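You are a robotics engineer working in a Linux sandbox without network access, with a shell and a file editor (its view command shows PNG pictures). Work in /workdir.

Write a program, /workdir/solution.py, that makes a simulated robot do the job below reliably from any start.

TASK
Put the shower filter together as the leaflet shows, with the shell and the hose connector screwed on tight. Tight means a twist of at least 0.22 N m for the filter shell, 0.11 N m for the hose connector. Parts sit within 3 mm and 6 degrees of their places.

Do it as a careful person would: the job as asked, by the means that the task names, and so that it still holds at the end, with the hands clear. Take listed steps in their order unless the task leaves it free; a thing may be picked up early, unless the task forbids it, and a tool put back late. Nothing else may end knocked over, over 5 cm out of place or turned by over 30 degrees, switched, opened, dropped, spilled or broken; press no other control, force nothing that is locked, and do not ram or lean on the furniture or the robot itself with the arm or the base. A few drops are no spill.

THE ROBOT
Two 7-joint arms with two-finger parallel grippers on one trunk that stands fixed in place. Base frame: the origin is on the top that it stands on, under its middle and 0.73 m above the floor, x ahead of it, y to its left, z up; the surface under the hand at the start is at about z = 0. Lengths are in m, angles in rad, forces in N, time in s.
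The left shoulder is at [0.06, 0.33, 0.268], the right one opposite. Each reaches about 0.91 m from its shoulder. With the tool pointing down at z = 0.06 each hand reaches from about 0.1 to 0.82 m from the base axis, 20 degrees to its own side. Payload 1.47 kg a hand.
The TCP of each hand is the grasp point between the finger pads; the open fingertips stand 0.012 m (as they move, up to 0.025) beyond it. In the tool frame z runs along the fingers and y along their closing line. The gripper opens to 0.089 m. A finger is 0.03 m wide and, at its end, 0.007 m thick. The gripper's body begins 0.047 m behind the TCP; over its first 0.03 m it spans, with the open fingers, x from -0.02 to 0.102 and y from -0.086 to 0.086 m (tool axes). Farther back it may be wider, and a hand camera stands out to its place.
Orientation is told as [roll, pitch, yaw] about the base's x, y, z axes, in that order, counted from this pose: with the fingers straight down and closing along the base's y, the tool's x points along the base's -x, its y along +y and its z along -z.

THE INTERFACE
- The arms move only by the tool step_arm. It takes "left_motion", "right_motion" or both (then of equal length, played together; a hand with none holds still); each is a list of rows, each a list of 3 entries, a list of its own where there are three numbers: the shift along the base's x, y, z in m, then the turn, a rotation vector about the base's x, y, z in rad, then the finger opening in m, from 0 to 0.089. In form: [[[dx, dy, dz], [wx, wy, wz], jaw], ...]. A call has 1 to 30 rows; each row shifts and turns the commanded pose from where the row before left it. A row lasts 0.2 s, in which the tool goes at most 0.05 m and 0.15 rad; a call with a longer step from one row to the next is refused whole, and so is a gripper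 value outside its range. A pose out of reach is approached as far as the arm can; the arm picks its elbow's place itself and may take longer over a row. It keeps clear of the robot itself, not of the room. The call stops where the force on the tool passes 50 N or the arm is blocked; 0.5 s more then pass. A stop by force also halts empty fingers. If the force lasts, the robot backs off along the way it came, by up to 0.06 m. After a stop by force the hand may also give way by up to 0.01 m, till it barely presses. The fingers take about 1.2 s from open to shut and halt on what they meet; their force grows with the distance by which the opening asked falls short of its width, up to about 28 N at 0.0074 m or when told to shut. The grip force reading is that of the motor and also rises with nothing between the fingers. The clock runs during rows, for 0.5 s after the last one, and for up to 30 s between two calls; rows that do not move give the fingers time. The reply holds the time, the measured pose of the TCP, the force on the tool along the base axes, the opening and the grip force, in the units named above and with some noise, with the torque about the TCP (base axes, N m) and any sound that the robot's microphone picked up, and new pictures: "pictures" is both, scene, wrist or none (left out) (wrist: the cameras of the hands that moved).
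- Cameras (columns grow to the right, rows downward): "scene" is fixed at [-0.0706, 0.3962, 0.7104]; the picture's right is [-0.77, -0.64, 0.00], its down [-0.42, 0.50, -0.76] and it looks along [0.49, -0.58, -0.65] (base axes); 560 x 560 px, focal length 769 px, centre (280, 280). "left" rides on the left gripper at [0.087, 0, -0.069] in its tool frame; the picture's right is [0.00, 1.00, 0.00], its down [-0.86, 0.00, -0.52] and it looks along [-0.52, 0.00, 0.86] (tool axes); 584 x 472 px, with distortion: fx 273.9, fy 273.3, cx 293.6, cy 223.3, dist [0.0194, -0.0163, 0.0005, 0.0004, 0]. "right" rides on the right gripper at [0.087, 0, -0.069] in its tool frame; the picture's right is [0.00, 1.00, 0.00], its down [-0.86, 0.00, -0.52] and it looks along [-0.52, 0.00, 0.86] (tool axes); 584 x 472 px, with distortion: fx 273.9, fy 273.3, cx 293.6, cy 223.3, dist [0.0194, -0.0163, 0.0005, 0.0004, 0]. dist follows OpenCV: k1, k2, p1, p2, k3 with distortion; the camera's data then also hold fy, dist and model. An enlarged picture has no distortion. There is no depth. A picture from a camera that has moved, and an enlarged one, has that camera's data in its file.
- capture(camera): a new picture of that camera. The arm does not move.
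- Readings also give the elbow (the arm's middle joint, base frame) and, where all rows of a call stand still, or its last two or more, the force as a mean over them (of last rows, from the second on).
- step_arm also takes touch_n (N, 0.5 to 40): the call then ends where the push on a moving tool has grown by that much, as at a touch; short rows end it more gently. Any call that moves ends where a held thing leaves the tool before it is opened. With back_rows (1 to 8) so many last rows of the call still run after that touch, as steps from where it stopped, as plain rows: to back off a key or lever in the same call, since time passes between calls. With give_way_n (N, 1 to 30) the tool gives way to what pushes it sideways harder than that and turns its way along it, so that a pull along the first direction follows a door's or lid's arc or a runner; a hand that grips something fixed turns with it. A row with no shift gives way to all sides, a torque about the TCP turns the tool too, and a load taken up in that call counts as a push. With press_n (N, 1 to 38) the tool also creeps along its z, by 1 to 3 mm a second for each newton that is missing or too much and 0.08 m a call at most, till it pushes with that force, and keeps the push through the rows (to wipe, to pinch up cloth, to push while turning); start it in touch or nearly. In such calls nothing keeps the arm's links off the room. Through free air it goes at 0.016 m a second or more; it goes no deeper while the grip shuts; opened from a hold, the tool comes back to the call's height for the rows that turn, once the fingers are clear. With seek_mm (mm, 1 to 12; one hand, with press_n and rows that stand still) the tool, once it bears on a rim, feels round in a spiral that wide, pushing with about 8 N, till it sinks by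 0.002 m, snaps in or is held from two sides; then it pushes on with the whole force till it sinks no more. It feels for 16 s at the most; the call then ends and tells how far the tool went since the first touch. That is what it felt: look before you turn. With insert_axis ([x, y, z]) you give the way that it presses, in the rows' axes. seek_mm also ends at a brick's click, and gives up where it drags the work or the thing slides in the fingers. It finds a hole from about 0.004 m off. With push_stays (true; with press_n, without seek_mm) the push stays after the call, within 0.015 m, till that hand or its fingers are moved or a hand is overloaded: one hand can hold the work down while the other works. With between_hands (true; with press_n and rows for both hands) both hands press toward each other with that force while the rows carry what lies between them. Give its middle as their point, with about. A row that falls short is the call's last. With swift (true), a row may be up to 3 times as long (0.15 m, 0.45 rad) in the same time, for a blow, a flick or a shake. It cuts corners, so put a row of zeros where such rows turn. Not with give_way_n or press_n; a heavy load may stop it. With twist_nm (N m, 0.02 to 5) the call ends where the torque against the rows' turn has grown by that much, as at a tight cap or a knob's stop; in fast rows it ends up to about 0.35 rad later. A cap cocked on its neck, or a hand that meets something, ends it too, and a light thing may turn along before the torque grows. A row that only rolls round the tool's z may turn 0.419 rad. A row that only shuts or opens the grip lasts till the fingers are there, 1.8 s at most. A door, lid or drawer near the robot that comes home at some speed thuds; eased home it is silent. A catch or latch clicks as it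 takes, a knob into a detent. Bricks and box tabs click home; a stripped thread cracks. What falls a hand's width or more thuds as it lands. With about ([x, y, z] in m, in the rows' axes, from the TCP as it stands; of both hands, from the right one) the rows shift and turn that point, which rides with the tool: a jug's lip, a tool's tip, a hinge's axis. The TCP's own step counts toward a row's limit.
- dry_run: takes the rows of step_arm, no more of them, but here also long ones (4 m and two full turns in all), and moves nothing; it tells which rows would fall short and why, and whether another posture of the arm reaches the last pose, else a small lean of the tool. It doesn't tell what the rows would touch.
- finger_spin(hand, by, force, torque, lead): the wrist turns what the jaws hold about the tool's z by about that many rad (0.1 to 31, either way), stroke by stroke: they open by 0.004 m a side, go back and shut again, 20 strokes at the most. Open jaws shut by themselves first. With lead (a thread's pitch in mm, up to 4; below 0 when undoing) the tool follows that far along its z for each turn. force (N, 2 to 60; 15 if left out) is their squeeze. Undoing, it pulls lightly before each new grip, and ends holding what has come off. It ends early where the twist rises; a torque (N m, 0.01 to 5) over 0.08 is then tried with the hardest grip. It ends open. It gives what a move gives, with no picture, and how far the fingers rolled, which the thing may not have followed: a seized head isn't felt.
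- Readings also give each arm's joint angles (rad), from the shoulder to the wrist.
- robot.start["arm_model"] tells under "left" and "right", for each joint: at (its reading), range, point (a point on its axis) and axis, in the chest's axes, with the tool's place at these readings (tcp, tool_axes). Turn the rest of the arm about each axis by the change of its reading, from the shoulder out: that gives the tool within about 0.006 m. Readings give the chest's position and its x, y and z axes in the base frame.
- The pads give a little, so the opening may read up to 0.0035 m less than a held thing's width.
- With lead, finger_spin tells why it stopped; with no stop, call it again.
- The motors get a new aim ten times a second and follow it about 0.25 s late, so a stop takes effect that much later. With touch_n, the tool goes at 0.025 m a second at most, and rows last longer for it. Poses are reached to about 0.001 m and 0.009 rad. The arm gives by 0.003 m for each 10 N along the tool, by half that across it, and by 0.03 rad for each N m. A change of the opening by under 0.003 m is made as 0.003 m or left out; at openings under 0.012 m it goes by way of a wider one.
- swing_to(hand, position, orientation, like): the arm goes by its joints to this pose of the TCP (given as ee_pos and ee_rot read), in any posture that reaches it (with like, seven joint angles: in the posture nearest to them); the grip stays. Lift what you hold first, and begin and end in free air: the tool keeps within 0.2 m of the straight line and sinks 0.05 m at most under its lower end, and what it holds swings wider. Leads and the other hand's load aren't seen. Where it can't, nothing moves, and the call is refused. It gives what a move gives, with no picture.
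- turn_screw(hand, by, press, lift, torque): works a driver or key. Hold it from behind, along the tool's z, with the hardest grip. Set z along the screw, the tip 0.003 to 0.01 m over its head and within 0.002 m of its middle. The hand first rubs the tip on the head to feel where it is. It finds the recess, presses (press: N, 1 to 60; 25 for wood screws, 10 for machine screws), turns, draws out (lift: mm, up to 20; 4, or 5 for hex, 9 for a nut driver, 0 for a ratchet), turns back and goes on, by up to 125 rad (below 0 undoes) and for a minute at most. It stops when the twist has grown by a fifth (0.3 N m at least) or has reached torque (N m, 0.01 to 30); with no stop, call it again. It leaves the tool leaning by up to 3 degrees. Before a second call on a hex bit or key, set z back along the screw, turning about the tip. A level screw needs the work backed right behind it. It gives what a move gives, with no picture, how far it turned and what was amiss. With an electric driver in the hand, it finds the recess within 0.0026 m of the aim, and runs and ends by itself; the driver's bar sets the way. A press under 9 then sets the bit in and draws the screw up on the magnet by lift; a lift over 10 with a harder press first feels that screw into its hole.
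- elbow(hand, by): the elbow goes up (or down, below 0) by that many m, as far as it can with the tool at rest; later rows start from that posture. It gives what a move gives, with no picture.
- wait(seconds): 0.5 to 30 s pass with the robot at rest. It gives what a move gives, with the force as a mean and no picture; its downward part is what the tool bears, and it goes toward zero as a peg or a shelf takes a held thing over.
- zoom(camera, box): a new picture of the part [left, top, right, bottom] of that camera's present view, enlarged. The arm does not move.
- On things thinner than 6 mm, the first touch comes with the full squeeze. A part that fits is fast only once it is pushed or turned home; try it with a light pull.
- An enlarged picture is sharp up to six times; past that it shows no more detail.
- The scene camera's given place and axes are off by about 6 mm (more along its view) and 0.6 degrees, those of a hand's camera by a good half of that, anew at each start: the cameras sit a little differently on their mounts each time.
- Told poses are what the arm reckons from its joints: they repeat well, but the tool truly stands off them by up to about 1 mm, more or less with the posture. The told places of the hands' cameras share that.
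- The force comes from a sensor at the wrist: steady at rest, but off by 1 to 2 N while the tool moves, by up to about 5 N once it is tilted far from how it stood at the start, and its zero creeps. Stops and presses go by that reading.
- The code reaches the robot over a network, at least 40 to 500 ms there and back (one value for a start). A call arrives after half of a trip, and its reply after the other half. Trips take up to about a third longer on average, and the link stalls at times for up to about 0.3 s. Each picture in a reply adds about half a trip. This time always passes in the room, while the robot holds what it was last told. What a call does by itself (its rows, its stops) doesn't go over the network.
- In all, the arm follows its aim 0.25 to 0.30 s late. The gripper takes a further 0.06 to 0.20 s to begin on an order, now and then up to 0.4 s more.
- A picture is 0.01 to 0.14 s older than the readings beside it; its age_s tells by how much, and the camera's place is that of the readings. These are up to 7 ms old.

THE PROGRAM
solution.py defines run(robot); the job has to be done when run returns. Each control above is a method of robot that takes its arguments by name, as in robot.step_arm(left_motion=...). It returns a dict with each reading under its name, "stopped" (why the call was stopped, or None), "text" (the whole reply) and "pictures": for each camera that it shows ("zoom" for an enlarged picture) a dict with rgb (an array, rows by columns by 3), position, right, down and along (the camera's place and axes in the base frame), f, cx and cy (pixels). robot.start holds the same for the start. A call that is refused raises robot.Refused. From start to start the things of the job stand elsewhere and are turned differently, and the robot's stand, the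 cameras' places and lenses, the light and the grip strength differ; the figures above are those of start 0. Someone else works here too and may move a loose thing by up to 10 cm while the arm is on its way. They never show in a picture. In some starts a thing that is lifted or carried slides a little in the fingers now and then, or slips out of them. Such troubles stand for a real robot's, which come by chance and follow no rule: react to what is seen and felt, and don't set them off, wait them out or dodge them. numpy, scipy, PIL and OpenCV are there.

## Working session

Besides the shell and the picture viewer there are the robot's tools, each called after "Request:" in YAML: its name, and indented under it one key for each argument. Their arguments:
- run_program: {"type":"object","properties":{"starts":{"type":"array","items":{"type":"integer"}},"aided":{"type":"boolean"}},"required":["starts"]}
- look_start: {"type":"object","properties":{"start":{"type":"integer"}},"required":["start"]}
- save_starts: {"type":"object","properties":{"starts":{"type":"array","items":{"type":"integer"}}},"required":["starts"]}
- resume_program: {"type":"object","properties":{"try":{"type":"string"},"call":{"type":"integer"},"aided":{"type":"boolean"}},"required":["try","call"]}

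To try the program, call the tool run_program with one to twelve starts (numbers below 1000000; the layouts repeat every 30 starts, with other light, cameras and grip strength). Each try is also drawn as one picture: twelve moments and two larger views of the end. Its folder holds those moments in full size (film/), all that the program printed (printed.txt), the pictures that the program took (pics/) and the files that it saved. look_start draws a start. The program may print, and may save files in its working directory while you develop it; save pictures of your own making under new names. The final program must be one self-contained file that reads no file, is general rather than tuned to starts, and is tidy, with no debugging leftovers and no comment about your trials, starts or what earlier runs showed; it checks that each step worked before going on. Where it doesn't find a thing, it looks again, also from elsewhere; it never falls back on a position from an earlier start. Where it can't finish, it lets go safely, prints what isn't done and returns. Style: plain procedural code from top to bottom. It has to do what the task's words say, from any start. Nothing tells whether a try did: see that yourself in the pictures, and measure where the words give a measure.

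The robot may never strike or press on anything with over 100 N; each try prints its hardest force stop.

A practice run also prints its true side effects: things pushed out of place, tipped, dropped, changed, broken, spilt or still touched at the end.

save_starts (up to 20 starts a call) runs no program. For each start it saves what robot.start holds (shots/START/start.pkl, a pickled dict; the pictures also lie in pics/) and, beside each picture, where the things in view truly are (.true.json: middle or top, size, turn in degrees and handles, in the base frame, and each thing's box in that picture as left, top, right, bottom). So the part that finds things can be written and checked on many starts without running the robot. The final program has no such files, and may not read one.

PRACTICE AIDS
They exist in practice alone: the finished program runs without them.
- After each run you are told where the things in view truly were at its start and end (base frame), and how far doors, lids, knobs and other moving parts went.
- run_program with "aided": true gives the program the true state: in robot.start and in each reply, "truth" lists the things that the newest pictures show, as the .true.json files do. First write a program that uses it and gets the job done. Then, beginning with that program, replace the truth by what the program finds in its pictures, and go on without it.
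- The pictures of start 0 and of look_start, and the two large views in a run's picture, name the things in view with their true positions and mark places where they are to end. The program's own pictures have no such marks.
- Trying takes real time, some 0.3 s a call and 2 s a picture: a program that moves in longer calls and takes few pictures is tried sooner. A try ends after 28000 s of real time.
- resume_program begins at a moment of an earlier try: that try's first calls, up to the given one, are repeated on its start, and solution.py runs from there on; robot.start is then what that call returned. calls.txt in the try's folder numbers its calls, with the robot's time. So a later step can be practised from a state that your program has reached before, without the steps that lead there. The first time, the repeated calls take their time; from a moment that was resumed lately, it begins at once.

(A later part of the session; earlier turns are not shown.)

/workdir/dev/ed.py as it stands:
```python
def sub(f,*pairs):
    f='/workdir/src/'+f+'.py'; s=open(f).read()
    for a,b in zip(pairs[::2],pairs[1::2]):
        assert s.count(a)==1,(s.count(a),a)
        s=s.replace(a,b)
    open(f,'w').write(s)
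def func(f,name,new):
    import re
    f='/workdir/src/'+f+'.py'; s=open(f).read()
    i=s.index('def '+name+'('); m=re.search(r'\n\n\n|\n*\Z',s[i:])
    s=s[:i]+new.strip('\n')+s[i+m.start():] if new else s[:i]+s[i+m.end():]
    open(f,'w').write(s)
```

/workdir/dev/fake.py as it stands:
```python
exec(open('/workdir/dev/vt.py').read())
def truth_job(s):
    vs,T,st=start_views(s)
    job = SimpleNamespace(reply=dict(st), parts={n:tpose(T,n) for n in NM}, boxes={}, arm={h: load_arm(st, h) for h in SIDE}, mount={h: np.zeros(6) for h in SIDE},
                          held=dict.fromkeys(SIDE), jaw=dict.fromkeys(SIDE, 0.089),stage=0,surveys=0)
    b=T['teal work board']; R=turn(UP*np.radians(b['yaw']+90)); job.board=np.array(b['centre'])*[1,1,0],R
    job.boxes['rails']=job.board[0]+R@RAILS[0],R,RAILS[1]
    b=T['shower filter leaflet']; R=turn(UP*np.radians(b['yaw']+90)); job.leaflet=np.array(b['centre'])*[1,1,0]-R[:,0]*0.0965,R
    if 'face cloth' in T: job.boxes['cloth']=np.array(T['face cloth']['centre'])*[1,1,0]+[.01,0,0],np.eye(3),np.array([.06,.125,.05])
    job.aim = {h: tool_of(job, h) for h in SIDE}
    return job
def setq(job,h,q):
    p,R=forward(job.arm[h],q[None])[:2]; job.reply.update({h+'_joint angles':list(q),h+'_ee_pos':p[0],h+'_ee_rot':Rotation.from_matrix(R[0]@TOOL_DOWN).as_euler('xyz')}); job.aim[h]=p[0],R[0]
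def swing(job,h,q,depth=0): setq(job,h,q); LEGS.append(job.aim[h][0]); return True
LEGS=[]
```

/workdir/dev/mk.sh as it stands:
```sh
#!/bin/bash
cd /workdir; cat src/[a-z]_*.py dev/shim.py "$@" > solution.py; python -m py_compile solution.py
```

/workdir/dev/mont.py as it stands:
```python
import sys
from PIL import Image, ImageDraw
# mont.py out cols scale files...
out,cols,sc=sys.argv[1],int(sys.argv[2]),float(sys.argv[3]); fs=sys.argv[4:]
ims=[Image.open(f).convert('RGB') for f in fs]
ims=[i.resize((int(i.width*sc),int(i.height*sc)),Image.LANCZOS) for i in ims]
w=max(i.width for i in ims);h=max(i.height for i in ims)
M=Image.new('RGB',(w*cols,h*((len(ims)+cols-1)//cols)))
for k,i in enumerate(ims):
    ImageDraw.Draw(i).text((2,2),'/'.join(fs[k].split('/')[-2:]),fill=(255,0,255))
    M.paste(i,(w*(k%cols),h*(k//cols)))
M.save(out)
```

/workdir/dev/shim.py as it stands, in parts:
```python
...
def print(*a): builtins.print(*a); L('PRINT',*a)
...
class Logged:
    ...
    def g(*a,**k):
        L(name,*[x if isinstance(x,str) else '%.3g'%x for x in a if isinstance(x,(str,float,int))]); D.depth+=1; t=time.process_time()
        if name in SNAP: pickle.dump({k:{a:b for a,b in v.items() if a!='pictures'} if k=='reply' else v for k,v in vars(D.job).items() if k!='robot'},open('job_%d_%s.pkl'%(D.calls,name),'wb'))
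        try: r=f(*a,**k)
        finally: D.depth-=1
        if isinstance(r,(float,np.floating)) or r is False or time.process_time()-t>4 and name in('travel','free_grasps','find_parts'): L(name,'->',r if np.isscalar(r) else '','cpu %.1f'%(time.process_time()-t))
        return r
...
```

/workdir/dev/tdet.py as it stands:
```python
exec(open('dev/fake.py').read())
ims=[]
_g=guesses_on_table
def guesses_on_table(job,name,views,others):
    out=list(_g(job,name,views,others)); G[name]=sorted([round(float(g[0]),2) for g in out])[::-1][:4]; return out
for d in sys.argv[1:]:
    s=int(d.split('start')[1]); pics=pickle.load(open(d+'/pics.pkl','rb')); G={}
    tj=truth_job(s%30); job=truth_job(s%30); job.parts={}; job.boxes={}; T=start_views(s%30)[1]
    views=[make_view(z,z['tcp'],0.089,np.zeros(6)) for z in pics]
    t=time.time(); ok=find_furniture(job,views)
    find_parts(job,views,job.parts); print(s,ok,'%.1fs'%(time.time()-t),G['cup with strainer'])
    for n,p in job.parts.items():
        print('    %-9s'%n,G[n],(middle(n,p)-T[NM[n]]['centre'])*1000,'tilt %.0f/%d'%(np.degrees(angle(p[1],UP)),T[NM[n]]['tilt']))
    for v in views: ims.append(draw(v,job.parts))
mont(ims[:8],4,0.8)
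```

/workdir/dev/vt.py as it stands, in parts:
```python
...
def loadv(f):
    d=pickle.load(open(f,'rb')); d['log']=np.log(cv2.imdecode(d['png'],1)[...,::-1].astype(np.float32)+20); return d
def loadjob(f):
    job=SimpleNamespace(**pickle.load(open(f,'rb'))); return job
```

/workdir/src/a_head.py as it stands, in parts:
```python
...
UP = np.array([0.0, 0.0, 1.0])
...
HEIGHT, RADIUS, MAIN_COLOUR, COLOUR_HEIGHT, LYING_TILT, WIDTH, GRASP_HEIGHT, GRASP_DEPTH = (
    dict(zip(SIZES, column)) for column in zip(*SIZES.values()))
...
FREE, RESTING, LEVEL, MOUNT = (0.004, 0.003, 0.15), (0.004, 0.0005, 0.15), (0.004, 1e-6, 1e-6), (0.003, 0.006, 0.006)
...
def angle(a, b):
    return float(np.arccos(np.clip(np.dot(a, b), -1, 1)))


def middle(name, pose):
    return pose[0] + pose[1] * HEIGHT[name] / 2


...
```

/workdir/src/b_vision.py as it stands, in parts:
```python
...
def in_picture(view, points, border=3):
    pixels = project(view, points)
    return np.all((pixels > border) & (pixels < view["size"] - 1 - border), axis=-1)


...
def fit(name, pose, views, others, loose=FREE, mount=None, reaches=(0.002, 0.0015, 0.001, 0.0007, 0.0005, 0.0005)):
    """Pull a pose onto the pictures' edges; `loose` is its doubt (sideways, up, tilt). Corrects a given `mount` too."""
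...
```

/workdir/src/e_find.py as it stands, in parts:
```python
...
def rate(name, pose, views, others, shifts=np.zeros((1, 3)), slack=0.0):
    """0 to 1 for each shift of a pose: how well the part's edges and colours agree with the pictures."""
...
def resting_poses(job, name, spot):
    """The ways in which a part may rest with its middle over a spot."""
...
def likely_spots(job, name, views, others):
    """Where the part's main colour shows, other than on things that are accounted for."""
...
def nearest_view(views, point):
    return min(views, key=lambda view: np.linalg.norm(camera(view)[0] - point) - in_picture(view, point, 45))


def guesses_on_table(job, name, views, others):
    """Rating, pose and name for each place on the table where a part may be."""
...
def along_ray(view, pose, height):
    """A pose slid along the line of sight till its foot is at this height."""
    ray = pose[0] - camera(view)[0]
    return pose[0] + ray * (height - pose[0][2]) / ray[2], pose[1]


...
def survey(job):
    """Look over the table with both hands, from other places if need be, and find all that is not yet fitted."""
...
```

```bash
cd /workdir && python - <<'E'
exec(open('dev/ed.py').read())
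func('e_find','search','''
def search(name, poses, views, others, reach, loose=FREE):
    """The best rating and pose to be had from these poses, shifted by up to `reach`; the first wins a near tie."""
    grid = np.arange(-round(reach / 0.003), round(reach / 0.003) + 1) * 0.003
    shifts = np.array(list(itertools.product(grid, grid, [0])))
    ratings = np.array([rate(name, pose, views, others, shifts, 0.0018) for pose in poses])
    fits = [(0.0, 0.0, poses[0])]
    for i in {0, *np.argsort(-ratings.max(1))[:4]}:
        if ratings[i].max() > max(0.6 * ratings.max(), 0.03):
            pose = poses[i][0] + shifts[ratings[i].argmax()], poses[i][1]
            near = [view for view in views if in_picture(view, middle(name, pose), -20)]
            pose = fit(name, pose, near, others, loose)
            rating = rate(name, pose, near, others)[0]
            fits.append((rating * (1.1 if i == 0 else 1.0), rating, pose))
    return max(fits, key=lambda entry: entry[0])[1:]
''')
E
export OMP_NUM_THREADS=1; python dev/tdet.py runs/016_start26; dev/mk.sh
```

```text
26 True 16.0s [0.4, 0.34, 0.16, 0.0]
    shell     [0.75, 0.52, 0.05, 0.05] [ 4.67 -3.54 -0.24] tilt 1/0
    cup       [0.74, 0.5, 0.11, 0.0] [ 3.27 -2.54  0.35] tilt 1/0
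    cartridge [0.62, 0.06, 0.05, 0.03] [-6.01 -5.32 -0.19] tilt 1/0
    ring      [0.77, 0.02, 0.02, 0.0] [ 4.14 -2.46  0.48] tilt 2/0
    strainer  [0.61, 0.03, 0.02, 0.0] [-6.33 -4.94  0.31] tilt 2/0
    connector [0.44, 0.13, 0.11, 0.09] [ 4.27 -3.2  -0.41] tilt 0/0
```

Request:
run_program:
  starts: [0,12,1,5,14,15,16,17]
  aided: true

```text
start 0: the program ran to its end; ended at 894 s after 430 calls; force stops 0; side effects: none; picture: runs/034_start0/film.png
truly, at the start (base frame, m): filter cup middle [0.338, 0.105, 0.033], turned 127.0 degrees; strainer middle [0.197, -0.094, 0.035], turned 89.0 degrees; pleated cartridge middle [0.41, -0.116, 0.039], turned 171.0 degrees; sealing ring middle [0.236, -0.28, 0.02], turned -95.0 degrees; filter shell middle [0.429, -0.207, 0.045], turned 177.0 degrees; hose connector middle [0.487, -0.005, 0.013], turned 124.0 degrees; shower filter leaflet middle [0.6, -0.173, 0.133], turned -90.0 degrees; teal work board middle [0.302, -0.16, 0.009], turned -95.0 degrees; face cloth middle [0.462, 0.393, 0.018], its own corners [[0.519, 0.395, 0.003], [0.496, 0.291, 0.018], [0.442, 0.271, 0.029], [0.519, 0.509, 0.003]], 29% lying open
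truly, at the end (base frame, m): filter cup middle [0.273, 0.003, 0.038], turned 67.0 degrees; strainer middle [0.274, 0.003, 0.059], turned 44.0 degrees; pleated cartridge middle [0.274, 0.003, 0.071], turned 125.0 degrees; sealing ring middle [0.272, 0.003, 0.053], turned -136.0 degrees; filter shell middle [0.273, 0.003, 0.09], turned 128.0 degrees; hose connector middle [0.273, 0.003, 0.13], turned -79.0 degrees; face cloth middle [0.462, 0.393, 0.018], its own corners [[0.519, 0.395, 0.003], [0.496, 0.291, 0.018], [0.442, 0.271, 0.029], [0.519, 0.509, 0.003]], 29% lying open
The shell is tightened with 0.51 N m.
Trying again: the right hand finds no free way to its work.
The connector is tightened with 0.27 N m.
The filter is put together.

start 12: the program ran to its end; ended at 1023 s after 592 calls; force stops 0; side effects: none; picture: runs/034_start12/film.png
truly, at the start (base frame, m): filter cup middle [0.375, -0.319, 0.028], turned 33.0 degrees; strainer middle [0.204, -0.002, 0.035], turned -15.0 degrees; pleated cartridge middle [0.444, 0.075, 0.039], turned -97.0 degrees; sealing ring middle [0.257, -0.169, 0.02], turned -91.0 degrees; filter shell middle [0.365, -0.188, 0.045], turned -43.0 degrees; hose connector middle [0.363, -0.037, 0.028], turned -168.0 degrees; shower filter leaflet middle [0.59, -0.05, 0.133], turned -90.0 degrees; teal work board middle [0.314, -0.045, 0.009], turned -91.0 degrees
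truly, at the end (base frame, m): filter cup middle [0.323, 0.058, 0.038], turned 134.0 degrees; pleated cartridge middle [0.323, 0.059, 0.071], turned -14.0 degrees; sealing ring middle [0.323, 0.058, 0.053], turned -2.0 degrees; filter shell middle [0.323, 0.058, 0.09], turned 39.0 degrees; hose connector middle [0.323, 0.058, 0.13], turned 108.0 degrees; face cloth middle [0.462, 0.493, 0.018], its own corners [[0.519, 0.495, 0.003], [0.496, 0.392, 0.018], [0.442, 0.371, 0.029], [0.519, 0.61, 0.003]], 29% lying open
The shell is tightened with 0.41 N m.
Trying again: the connector does not get tight.
Trying again: the connector is not to be seen.
Trying again: the connector is not to be seen.
Trying again: the connector is not to be seen.
Trying again: the connector is not to be seen.
Trying again: the connector is not to be seen.
Not fitted: connector

start 1: the program ran to its end; ended at 1239 s after 604 calls; force stops 0; side effects: none; picture: runs/034_start1/film.png
truly, at the start (base frame, m): filter cup middle [0.286, -0.003, 0.038], turned 12.0 degrees; strainer middle [0.137, 0.036, 0.035], turned -12.0 degrees; pleated cartridge middle [0.322, 0.176, 0.039], turned -94.0 degrees; sealing ring middle [0.203, -0.106, 0.02], turned -94.0 degrees; filter shell middle [0.362, -0.111, 0.045], turned 50.0 degrees; hose connector middle [0.357, 0.102, 0.028], turned 127.0 degrees; shower filter leaflet middle [0.551, 0.086, 0.133], turned -91.0 degrees; teal work board middle [0.267, 0.015, 0.009], turned -94.0 degrees; face cloth middle [0.412, 0.543, 0.018], its own corners [[0.47, 0.545, 0.003], [0.446, 0.441, 0.018], [0.392, 0.421, 0.029], [0.469, 0.659, 0.003]], 29% lying open
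truly, at the end (base frame, m): filter cup middle [0.288, -0.001, 0.038], turned -81.0 degrees; pleated cartridge middle [0.288, 0.0, 0.071], turned 166.0 degrees; sealing ring middle [0.288, 0.0, 0.053], turned 166.0 degrees; filter shell middle [0.288, -0.001, 0.09], turned -176.0 degrees; hose connector middle [0.288, -0.001, 0.13], turned -55.0 degrees; face cloth middle [0.412, 0.543, 0.018], its own corners [[0.47, 0.545, 0.003], [0.446, 0.441, 0.018], [0.392, 0.421, 0.029], [0.469, 0.659, 0.003]], 29% lying open
Trying again: the ring does not go down onto the shoulder.
Trying again: the ring does not go down onto the shoulder.
Trying again: the right arm was stopped on its way (stopped (right hand): the held thing left the tool; the commanded pose is now the measured one).
The shell is tightened with 0.47 N m.
The connector is tightened with 0.22 N m.
The filter is put together.

start 5: the program ran to its end; ended at 732 s after 392 calls; force stops 0; side effects: none; picture: runs/034_start5/film.png
truly, at the start (base frame, m): filter cup middle [0.24, 0.066, 0.038], turned 100.0 degrees; strainer middle [0.146, 0.12, 0.035], turned -85.0 degrees; pleated cartridge middle [0.359, 0.252, 0.039], turned -65.0 degrees; sealing ring middle [0.224, -0.037, 0.02], turned -89.0 degrees; filter shell middle [0.39, -0.125, 0.045], turned 103.0 degrees; hose connector middle [0.387, 0.191, 0.028], turned -3.0 degrees; face cloth middle [0.412, 0.593, 0.018], its own corners [[0.47, 0.595, 0.003], [0.446, 0.491, 0.018], [0.392, 0.471, 0.029], [0.469, 0.709, 0.003]], 29% lying open; shower filter leaflet middle [0.544, 0.032, 0.133], turned -91.0 degrees; teal work board middle [0.278, 0.089, 0.009], turned -89.0 degrees
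truly, at the end (base frame, m): filter cup middle [0.324, 0.037, 0.038], turned -82.0 degrees; pleated cartridge middle [0.324, 0.036, 0.071], turned 132.0 degrees; sealing ring middle [0.324, 0.037, 0.053], turned 112.0 degrees; filter shell middle [0.324, 0.037, 0.09], turned -163.0 degrees; hose connector middle [0.324, 0.037, 0.13], turned -127.0 degrees; face cloth middle [0.412, 0.593, 0.018], its own corners [[0.47, 0.595, 0.003], [0.446, 0.491, 0.018], [0.392, 0.471, 0.029], [0.469, 0.709, 0.003]], 29% lying open
Trying again: the fingers did not close on the cartridge.
The shell is tightened with 0.43 N m.
The connector is tightened with 0.25 N m.
The filter is put together.

start 14: the program ran to its end; ended at 698 s after 348 calls; force stops 0; side effects: none; picture: runs/034_start14/film.png
truly, at the start (base frame, m): filter cup middle [0.319, 0.089, 0.038], turned 8.0 degrees; strainer middle [0.23, 0.002, 0.035], turned 43.0 degrees; pleated cartridge middle [0.45, 0.139, 0.039], turned 72.0 degrees; sealing ring middle [0.247, -0.137, 0.02], turned -93.0 degrees; filter shell middle [0.357, -0.184, 0.045], turned 18.0 degrees; hose connector middle [0.439, 0.05, 0.028], turned -65.0 degrees; shower filter leaflet middle [0.595, -0.046, 0.133], turned -91.0 degrees; teal work board middle [0.309, -0.015, 0.009], turned -93.0 degrees; face cloth middle [0.462, 0.493, 0.018], its own corners [[0.52, 0.495, 0.003], [0.496, 0.391, 0.018], [0.442, 0.371, 0.029], [0.519, 0.609, 0.003]], 29% lying open
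truly, at the end (base frame, m): filter cup middle [0.324, -0.037, 0.038], turned -26.0 degrees; pleated cartridge middle [0.325, -0.037, 0.071], turned 53.0 degrees; sealing ring middle [0.325, -0.037, 0.053], turned -114.0 degrees; filter shell middle [0.324, -0.037, 0.09], turned -5.0 degrees; hose connector middle [0.324, -0.037, 0.13], turned -27.0 degrees; face cloth middle [0.462, 0.493, 0.018], its own corners [[0.52, 0.495, 0.003], [0.496, 0.391, 0.018], [0.442, 0.371, 0.029], [0.519, 0.609, 0.003]], 29% lying open
The shell is tightened with 0.44 N m.
The connector is tightened with 0.24 N m.
The filter is put together.

start 15: the program ran to its end; ended at 803 s after 389 calls; force stops 0; side effects: none; picture: runs/034_start15/film.png
truly, at the start (base frame, m): filter cup middle [0.343, 0.29, 0.038], turned -9.0 degrees; strainer middle [0.171, 0.113, 0.035], turned 158.0 degrees; pleated cartridge middle [0.302, 0.027, 0.039], turned 32.0 degrees; sealing ring middle [0.215, -0.075, 0.02], turned -90.0 degrees; filter shell middle [0.388, 0.055, 0.045], turned 128.0 degrees; hose connector middle [0.336, 0.206, 0.028], turned 106.0 degrees; shower filter leaflet middle [0.555, 0.056, 0.133], turned -90.0 degrees; teal work board middle [0.27, 0.05, 0.009], turned -90.0 degrees; face cloth middle [0.412, 0.593, 0.018], its own corners [[0.47, 0.595, 0.003], [0.446, 0.491, 0.018], [0.392, 0.471, 0.029], [0.469, 0.709, 0.003]], 29% lying open
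truly, at the end (base frame, m): filter cup middle [0.217, 0.033, 0.038], turned -47.0 degrees; strainer middle [0.217, 0.032, 0.059], turned 107.0 degrees; pleated cartridge middle [0.217, 0.032, 0.071], turned -21.0 degrees; sealing ring middle [0.217, 0.033, 0.053], turned -142.0 degrees; filter shell middle [0.217, 0.033, 0.09], turned 74.0 degrees; hose connector middle [0.217, 0.033, 0.13], turned -165.0 degrees; face cloth middle [0.412, 0.593, 0.018], its own corners [[0.47, 0.595, 0.003], [0.446, 0.491, 0.018], [0.392, 0.471, 0.029], [0.469, 0.709, 0.003]], 29% lying open
The shell is tightened with 0.38 N m.
The connector is tightened with 0.23 N m.
The filter is put together.

start 16: the program ran to its end; ended at 1012 s after 573 calls; force stops 0; side effects: none; picture: runs/034_start16/film.png
truly, at the start (base frame, m): filter cup middle [0.32, 0.107, 0.038], turned 178.0 degrees; strainer middle [0.181, -0.115, 0.035], turned -180.0 degrees; pleated cartridge middle [0.417, 0.051, 0.039], turned -67.0 degrees; sealing ring middle [0.238, -0.262, 0.02], turned -90.0 degrees; filter shell middle [0.36, -0.07, 0.045], turned 134.0 degrees; hose connector middle [0.391, -0.328, 0.028], turned -89.0 degrees; shower filter leaflet middle [0.592, -0.09, 0.133], turned -86.0 degrees; teal work board middle [0.293, -0.137, 0.009], turned -90.0 degrees; face cloth middle [0.462, 0.393, 0.018], its own corners [[0.519, 0.395, 0.003], [0.496, 0.292, 0.018], [0.442, 0.271, 0.029], [0.519, 0.51, 0.003]], 29% lying open
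truly, at the end (base frame, m): filter cup middle [0.244, 0.022, 0.038], turned 50.0 degrees; pleated cartridge middle [0.244, 0.022, 0.071], turned -180.0 degrees; sealing ring middle [0.244, 0.022, 0.053], turned 163.0 degrees; filter shell middle [0.244, 0.022, 0.09], turned 63.0 degrees; hose connector middle [0.244, 0.022, 0.13], turned -118.0 degrees; face cloth middle [0.462, 0.393, 0.018], its own corners [[0.519, 0.395, 0.003], [0.496, 0.292, 0.018], [0.442, 0.271, 0.029], [0.519, 0.51, 0.003]], 29% lying open
Trying again: the cartridge is not where it was seen.
Trying again: the ring does not go down onto the shoulder.
The shell is tightened with 0.40 N m.
Trying again: the connector does not get tight.
The connector is tightened with 0.23 N m.
The filter is put together.

start 17: the program ran to its end; ended at 791 s after 420 calls; force stops 0; side effects: none; picture: runs/034_start17/film.png
truly, at the start (base frame, m): filter cup middle [0.404, 0.297, 0.029], turned -8.0 degrees; strainer middle [0.176, 0.036, 0.032], turned -67.0 degrees; pleated cartridge middle [0.39, 0.038, 0.039], turned -118.0 degrees; sealing ring middle [0.269, -0.123, 0.02], turned -91.0 degrees; filter shell middle [0.413, -0.128, 0.045], turned -119.0 degrees; hose connector middle [0.407, 0.108, 0.028], turned -158.0 degrees; teal work board middle [0.326, 0.001, 0.009], turned -91.0 degrees; shower filter leaflet middle [0.587, 0.041, 0.133], turned -90.0 degrees
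truly, at the end (base frame, m): filter cup middle [0.278, 0.012, 0.038], turned 60.0 degrees; pleated cartridge middle [0.278, 0.011, 0.071], turned 80.0 degrees; sealing ring middle [0.278, 0.012, 0.053], turned 107.0 degrees; filter shell middle [0.278, 0.012, 0.09], turned -17.0 degrees; hose connector middle [0.278, 0.012, 0.13], turned 136.0 degrees; face cloth middle [0.462, 0.543, 0.018], its own corners [[0.52, 0.545, 0.003], [0.496, 0.441, 0.018], [0.442, 0.421, 0.029], [0.519, 0.659, 0.003]], 29% lying open
Trying again: the shell is not where it was seen.
The shell is tightened with 0.46 N m.
The connector is tightened with 0.26 N m.
The filter is put together.
```

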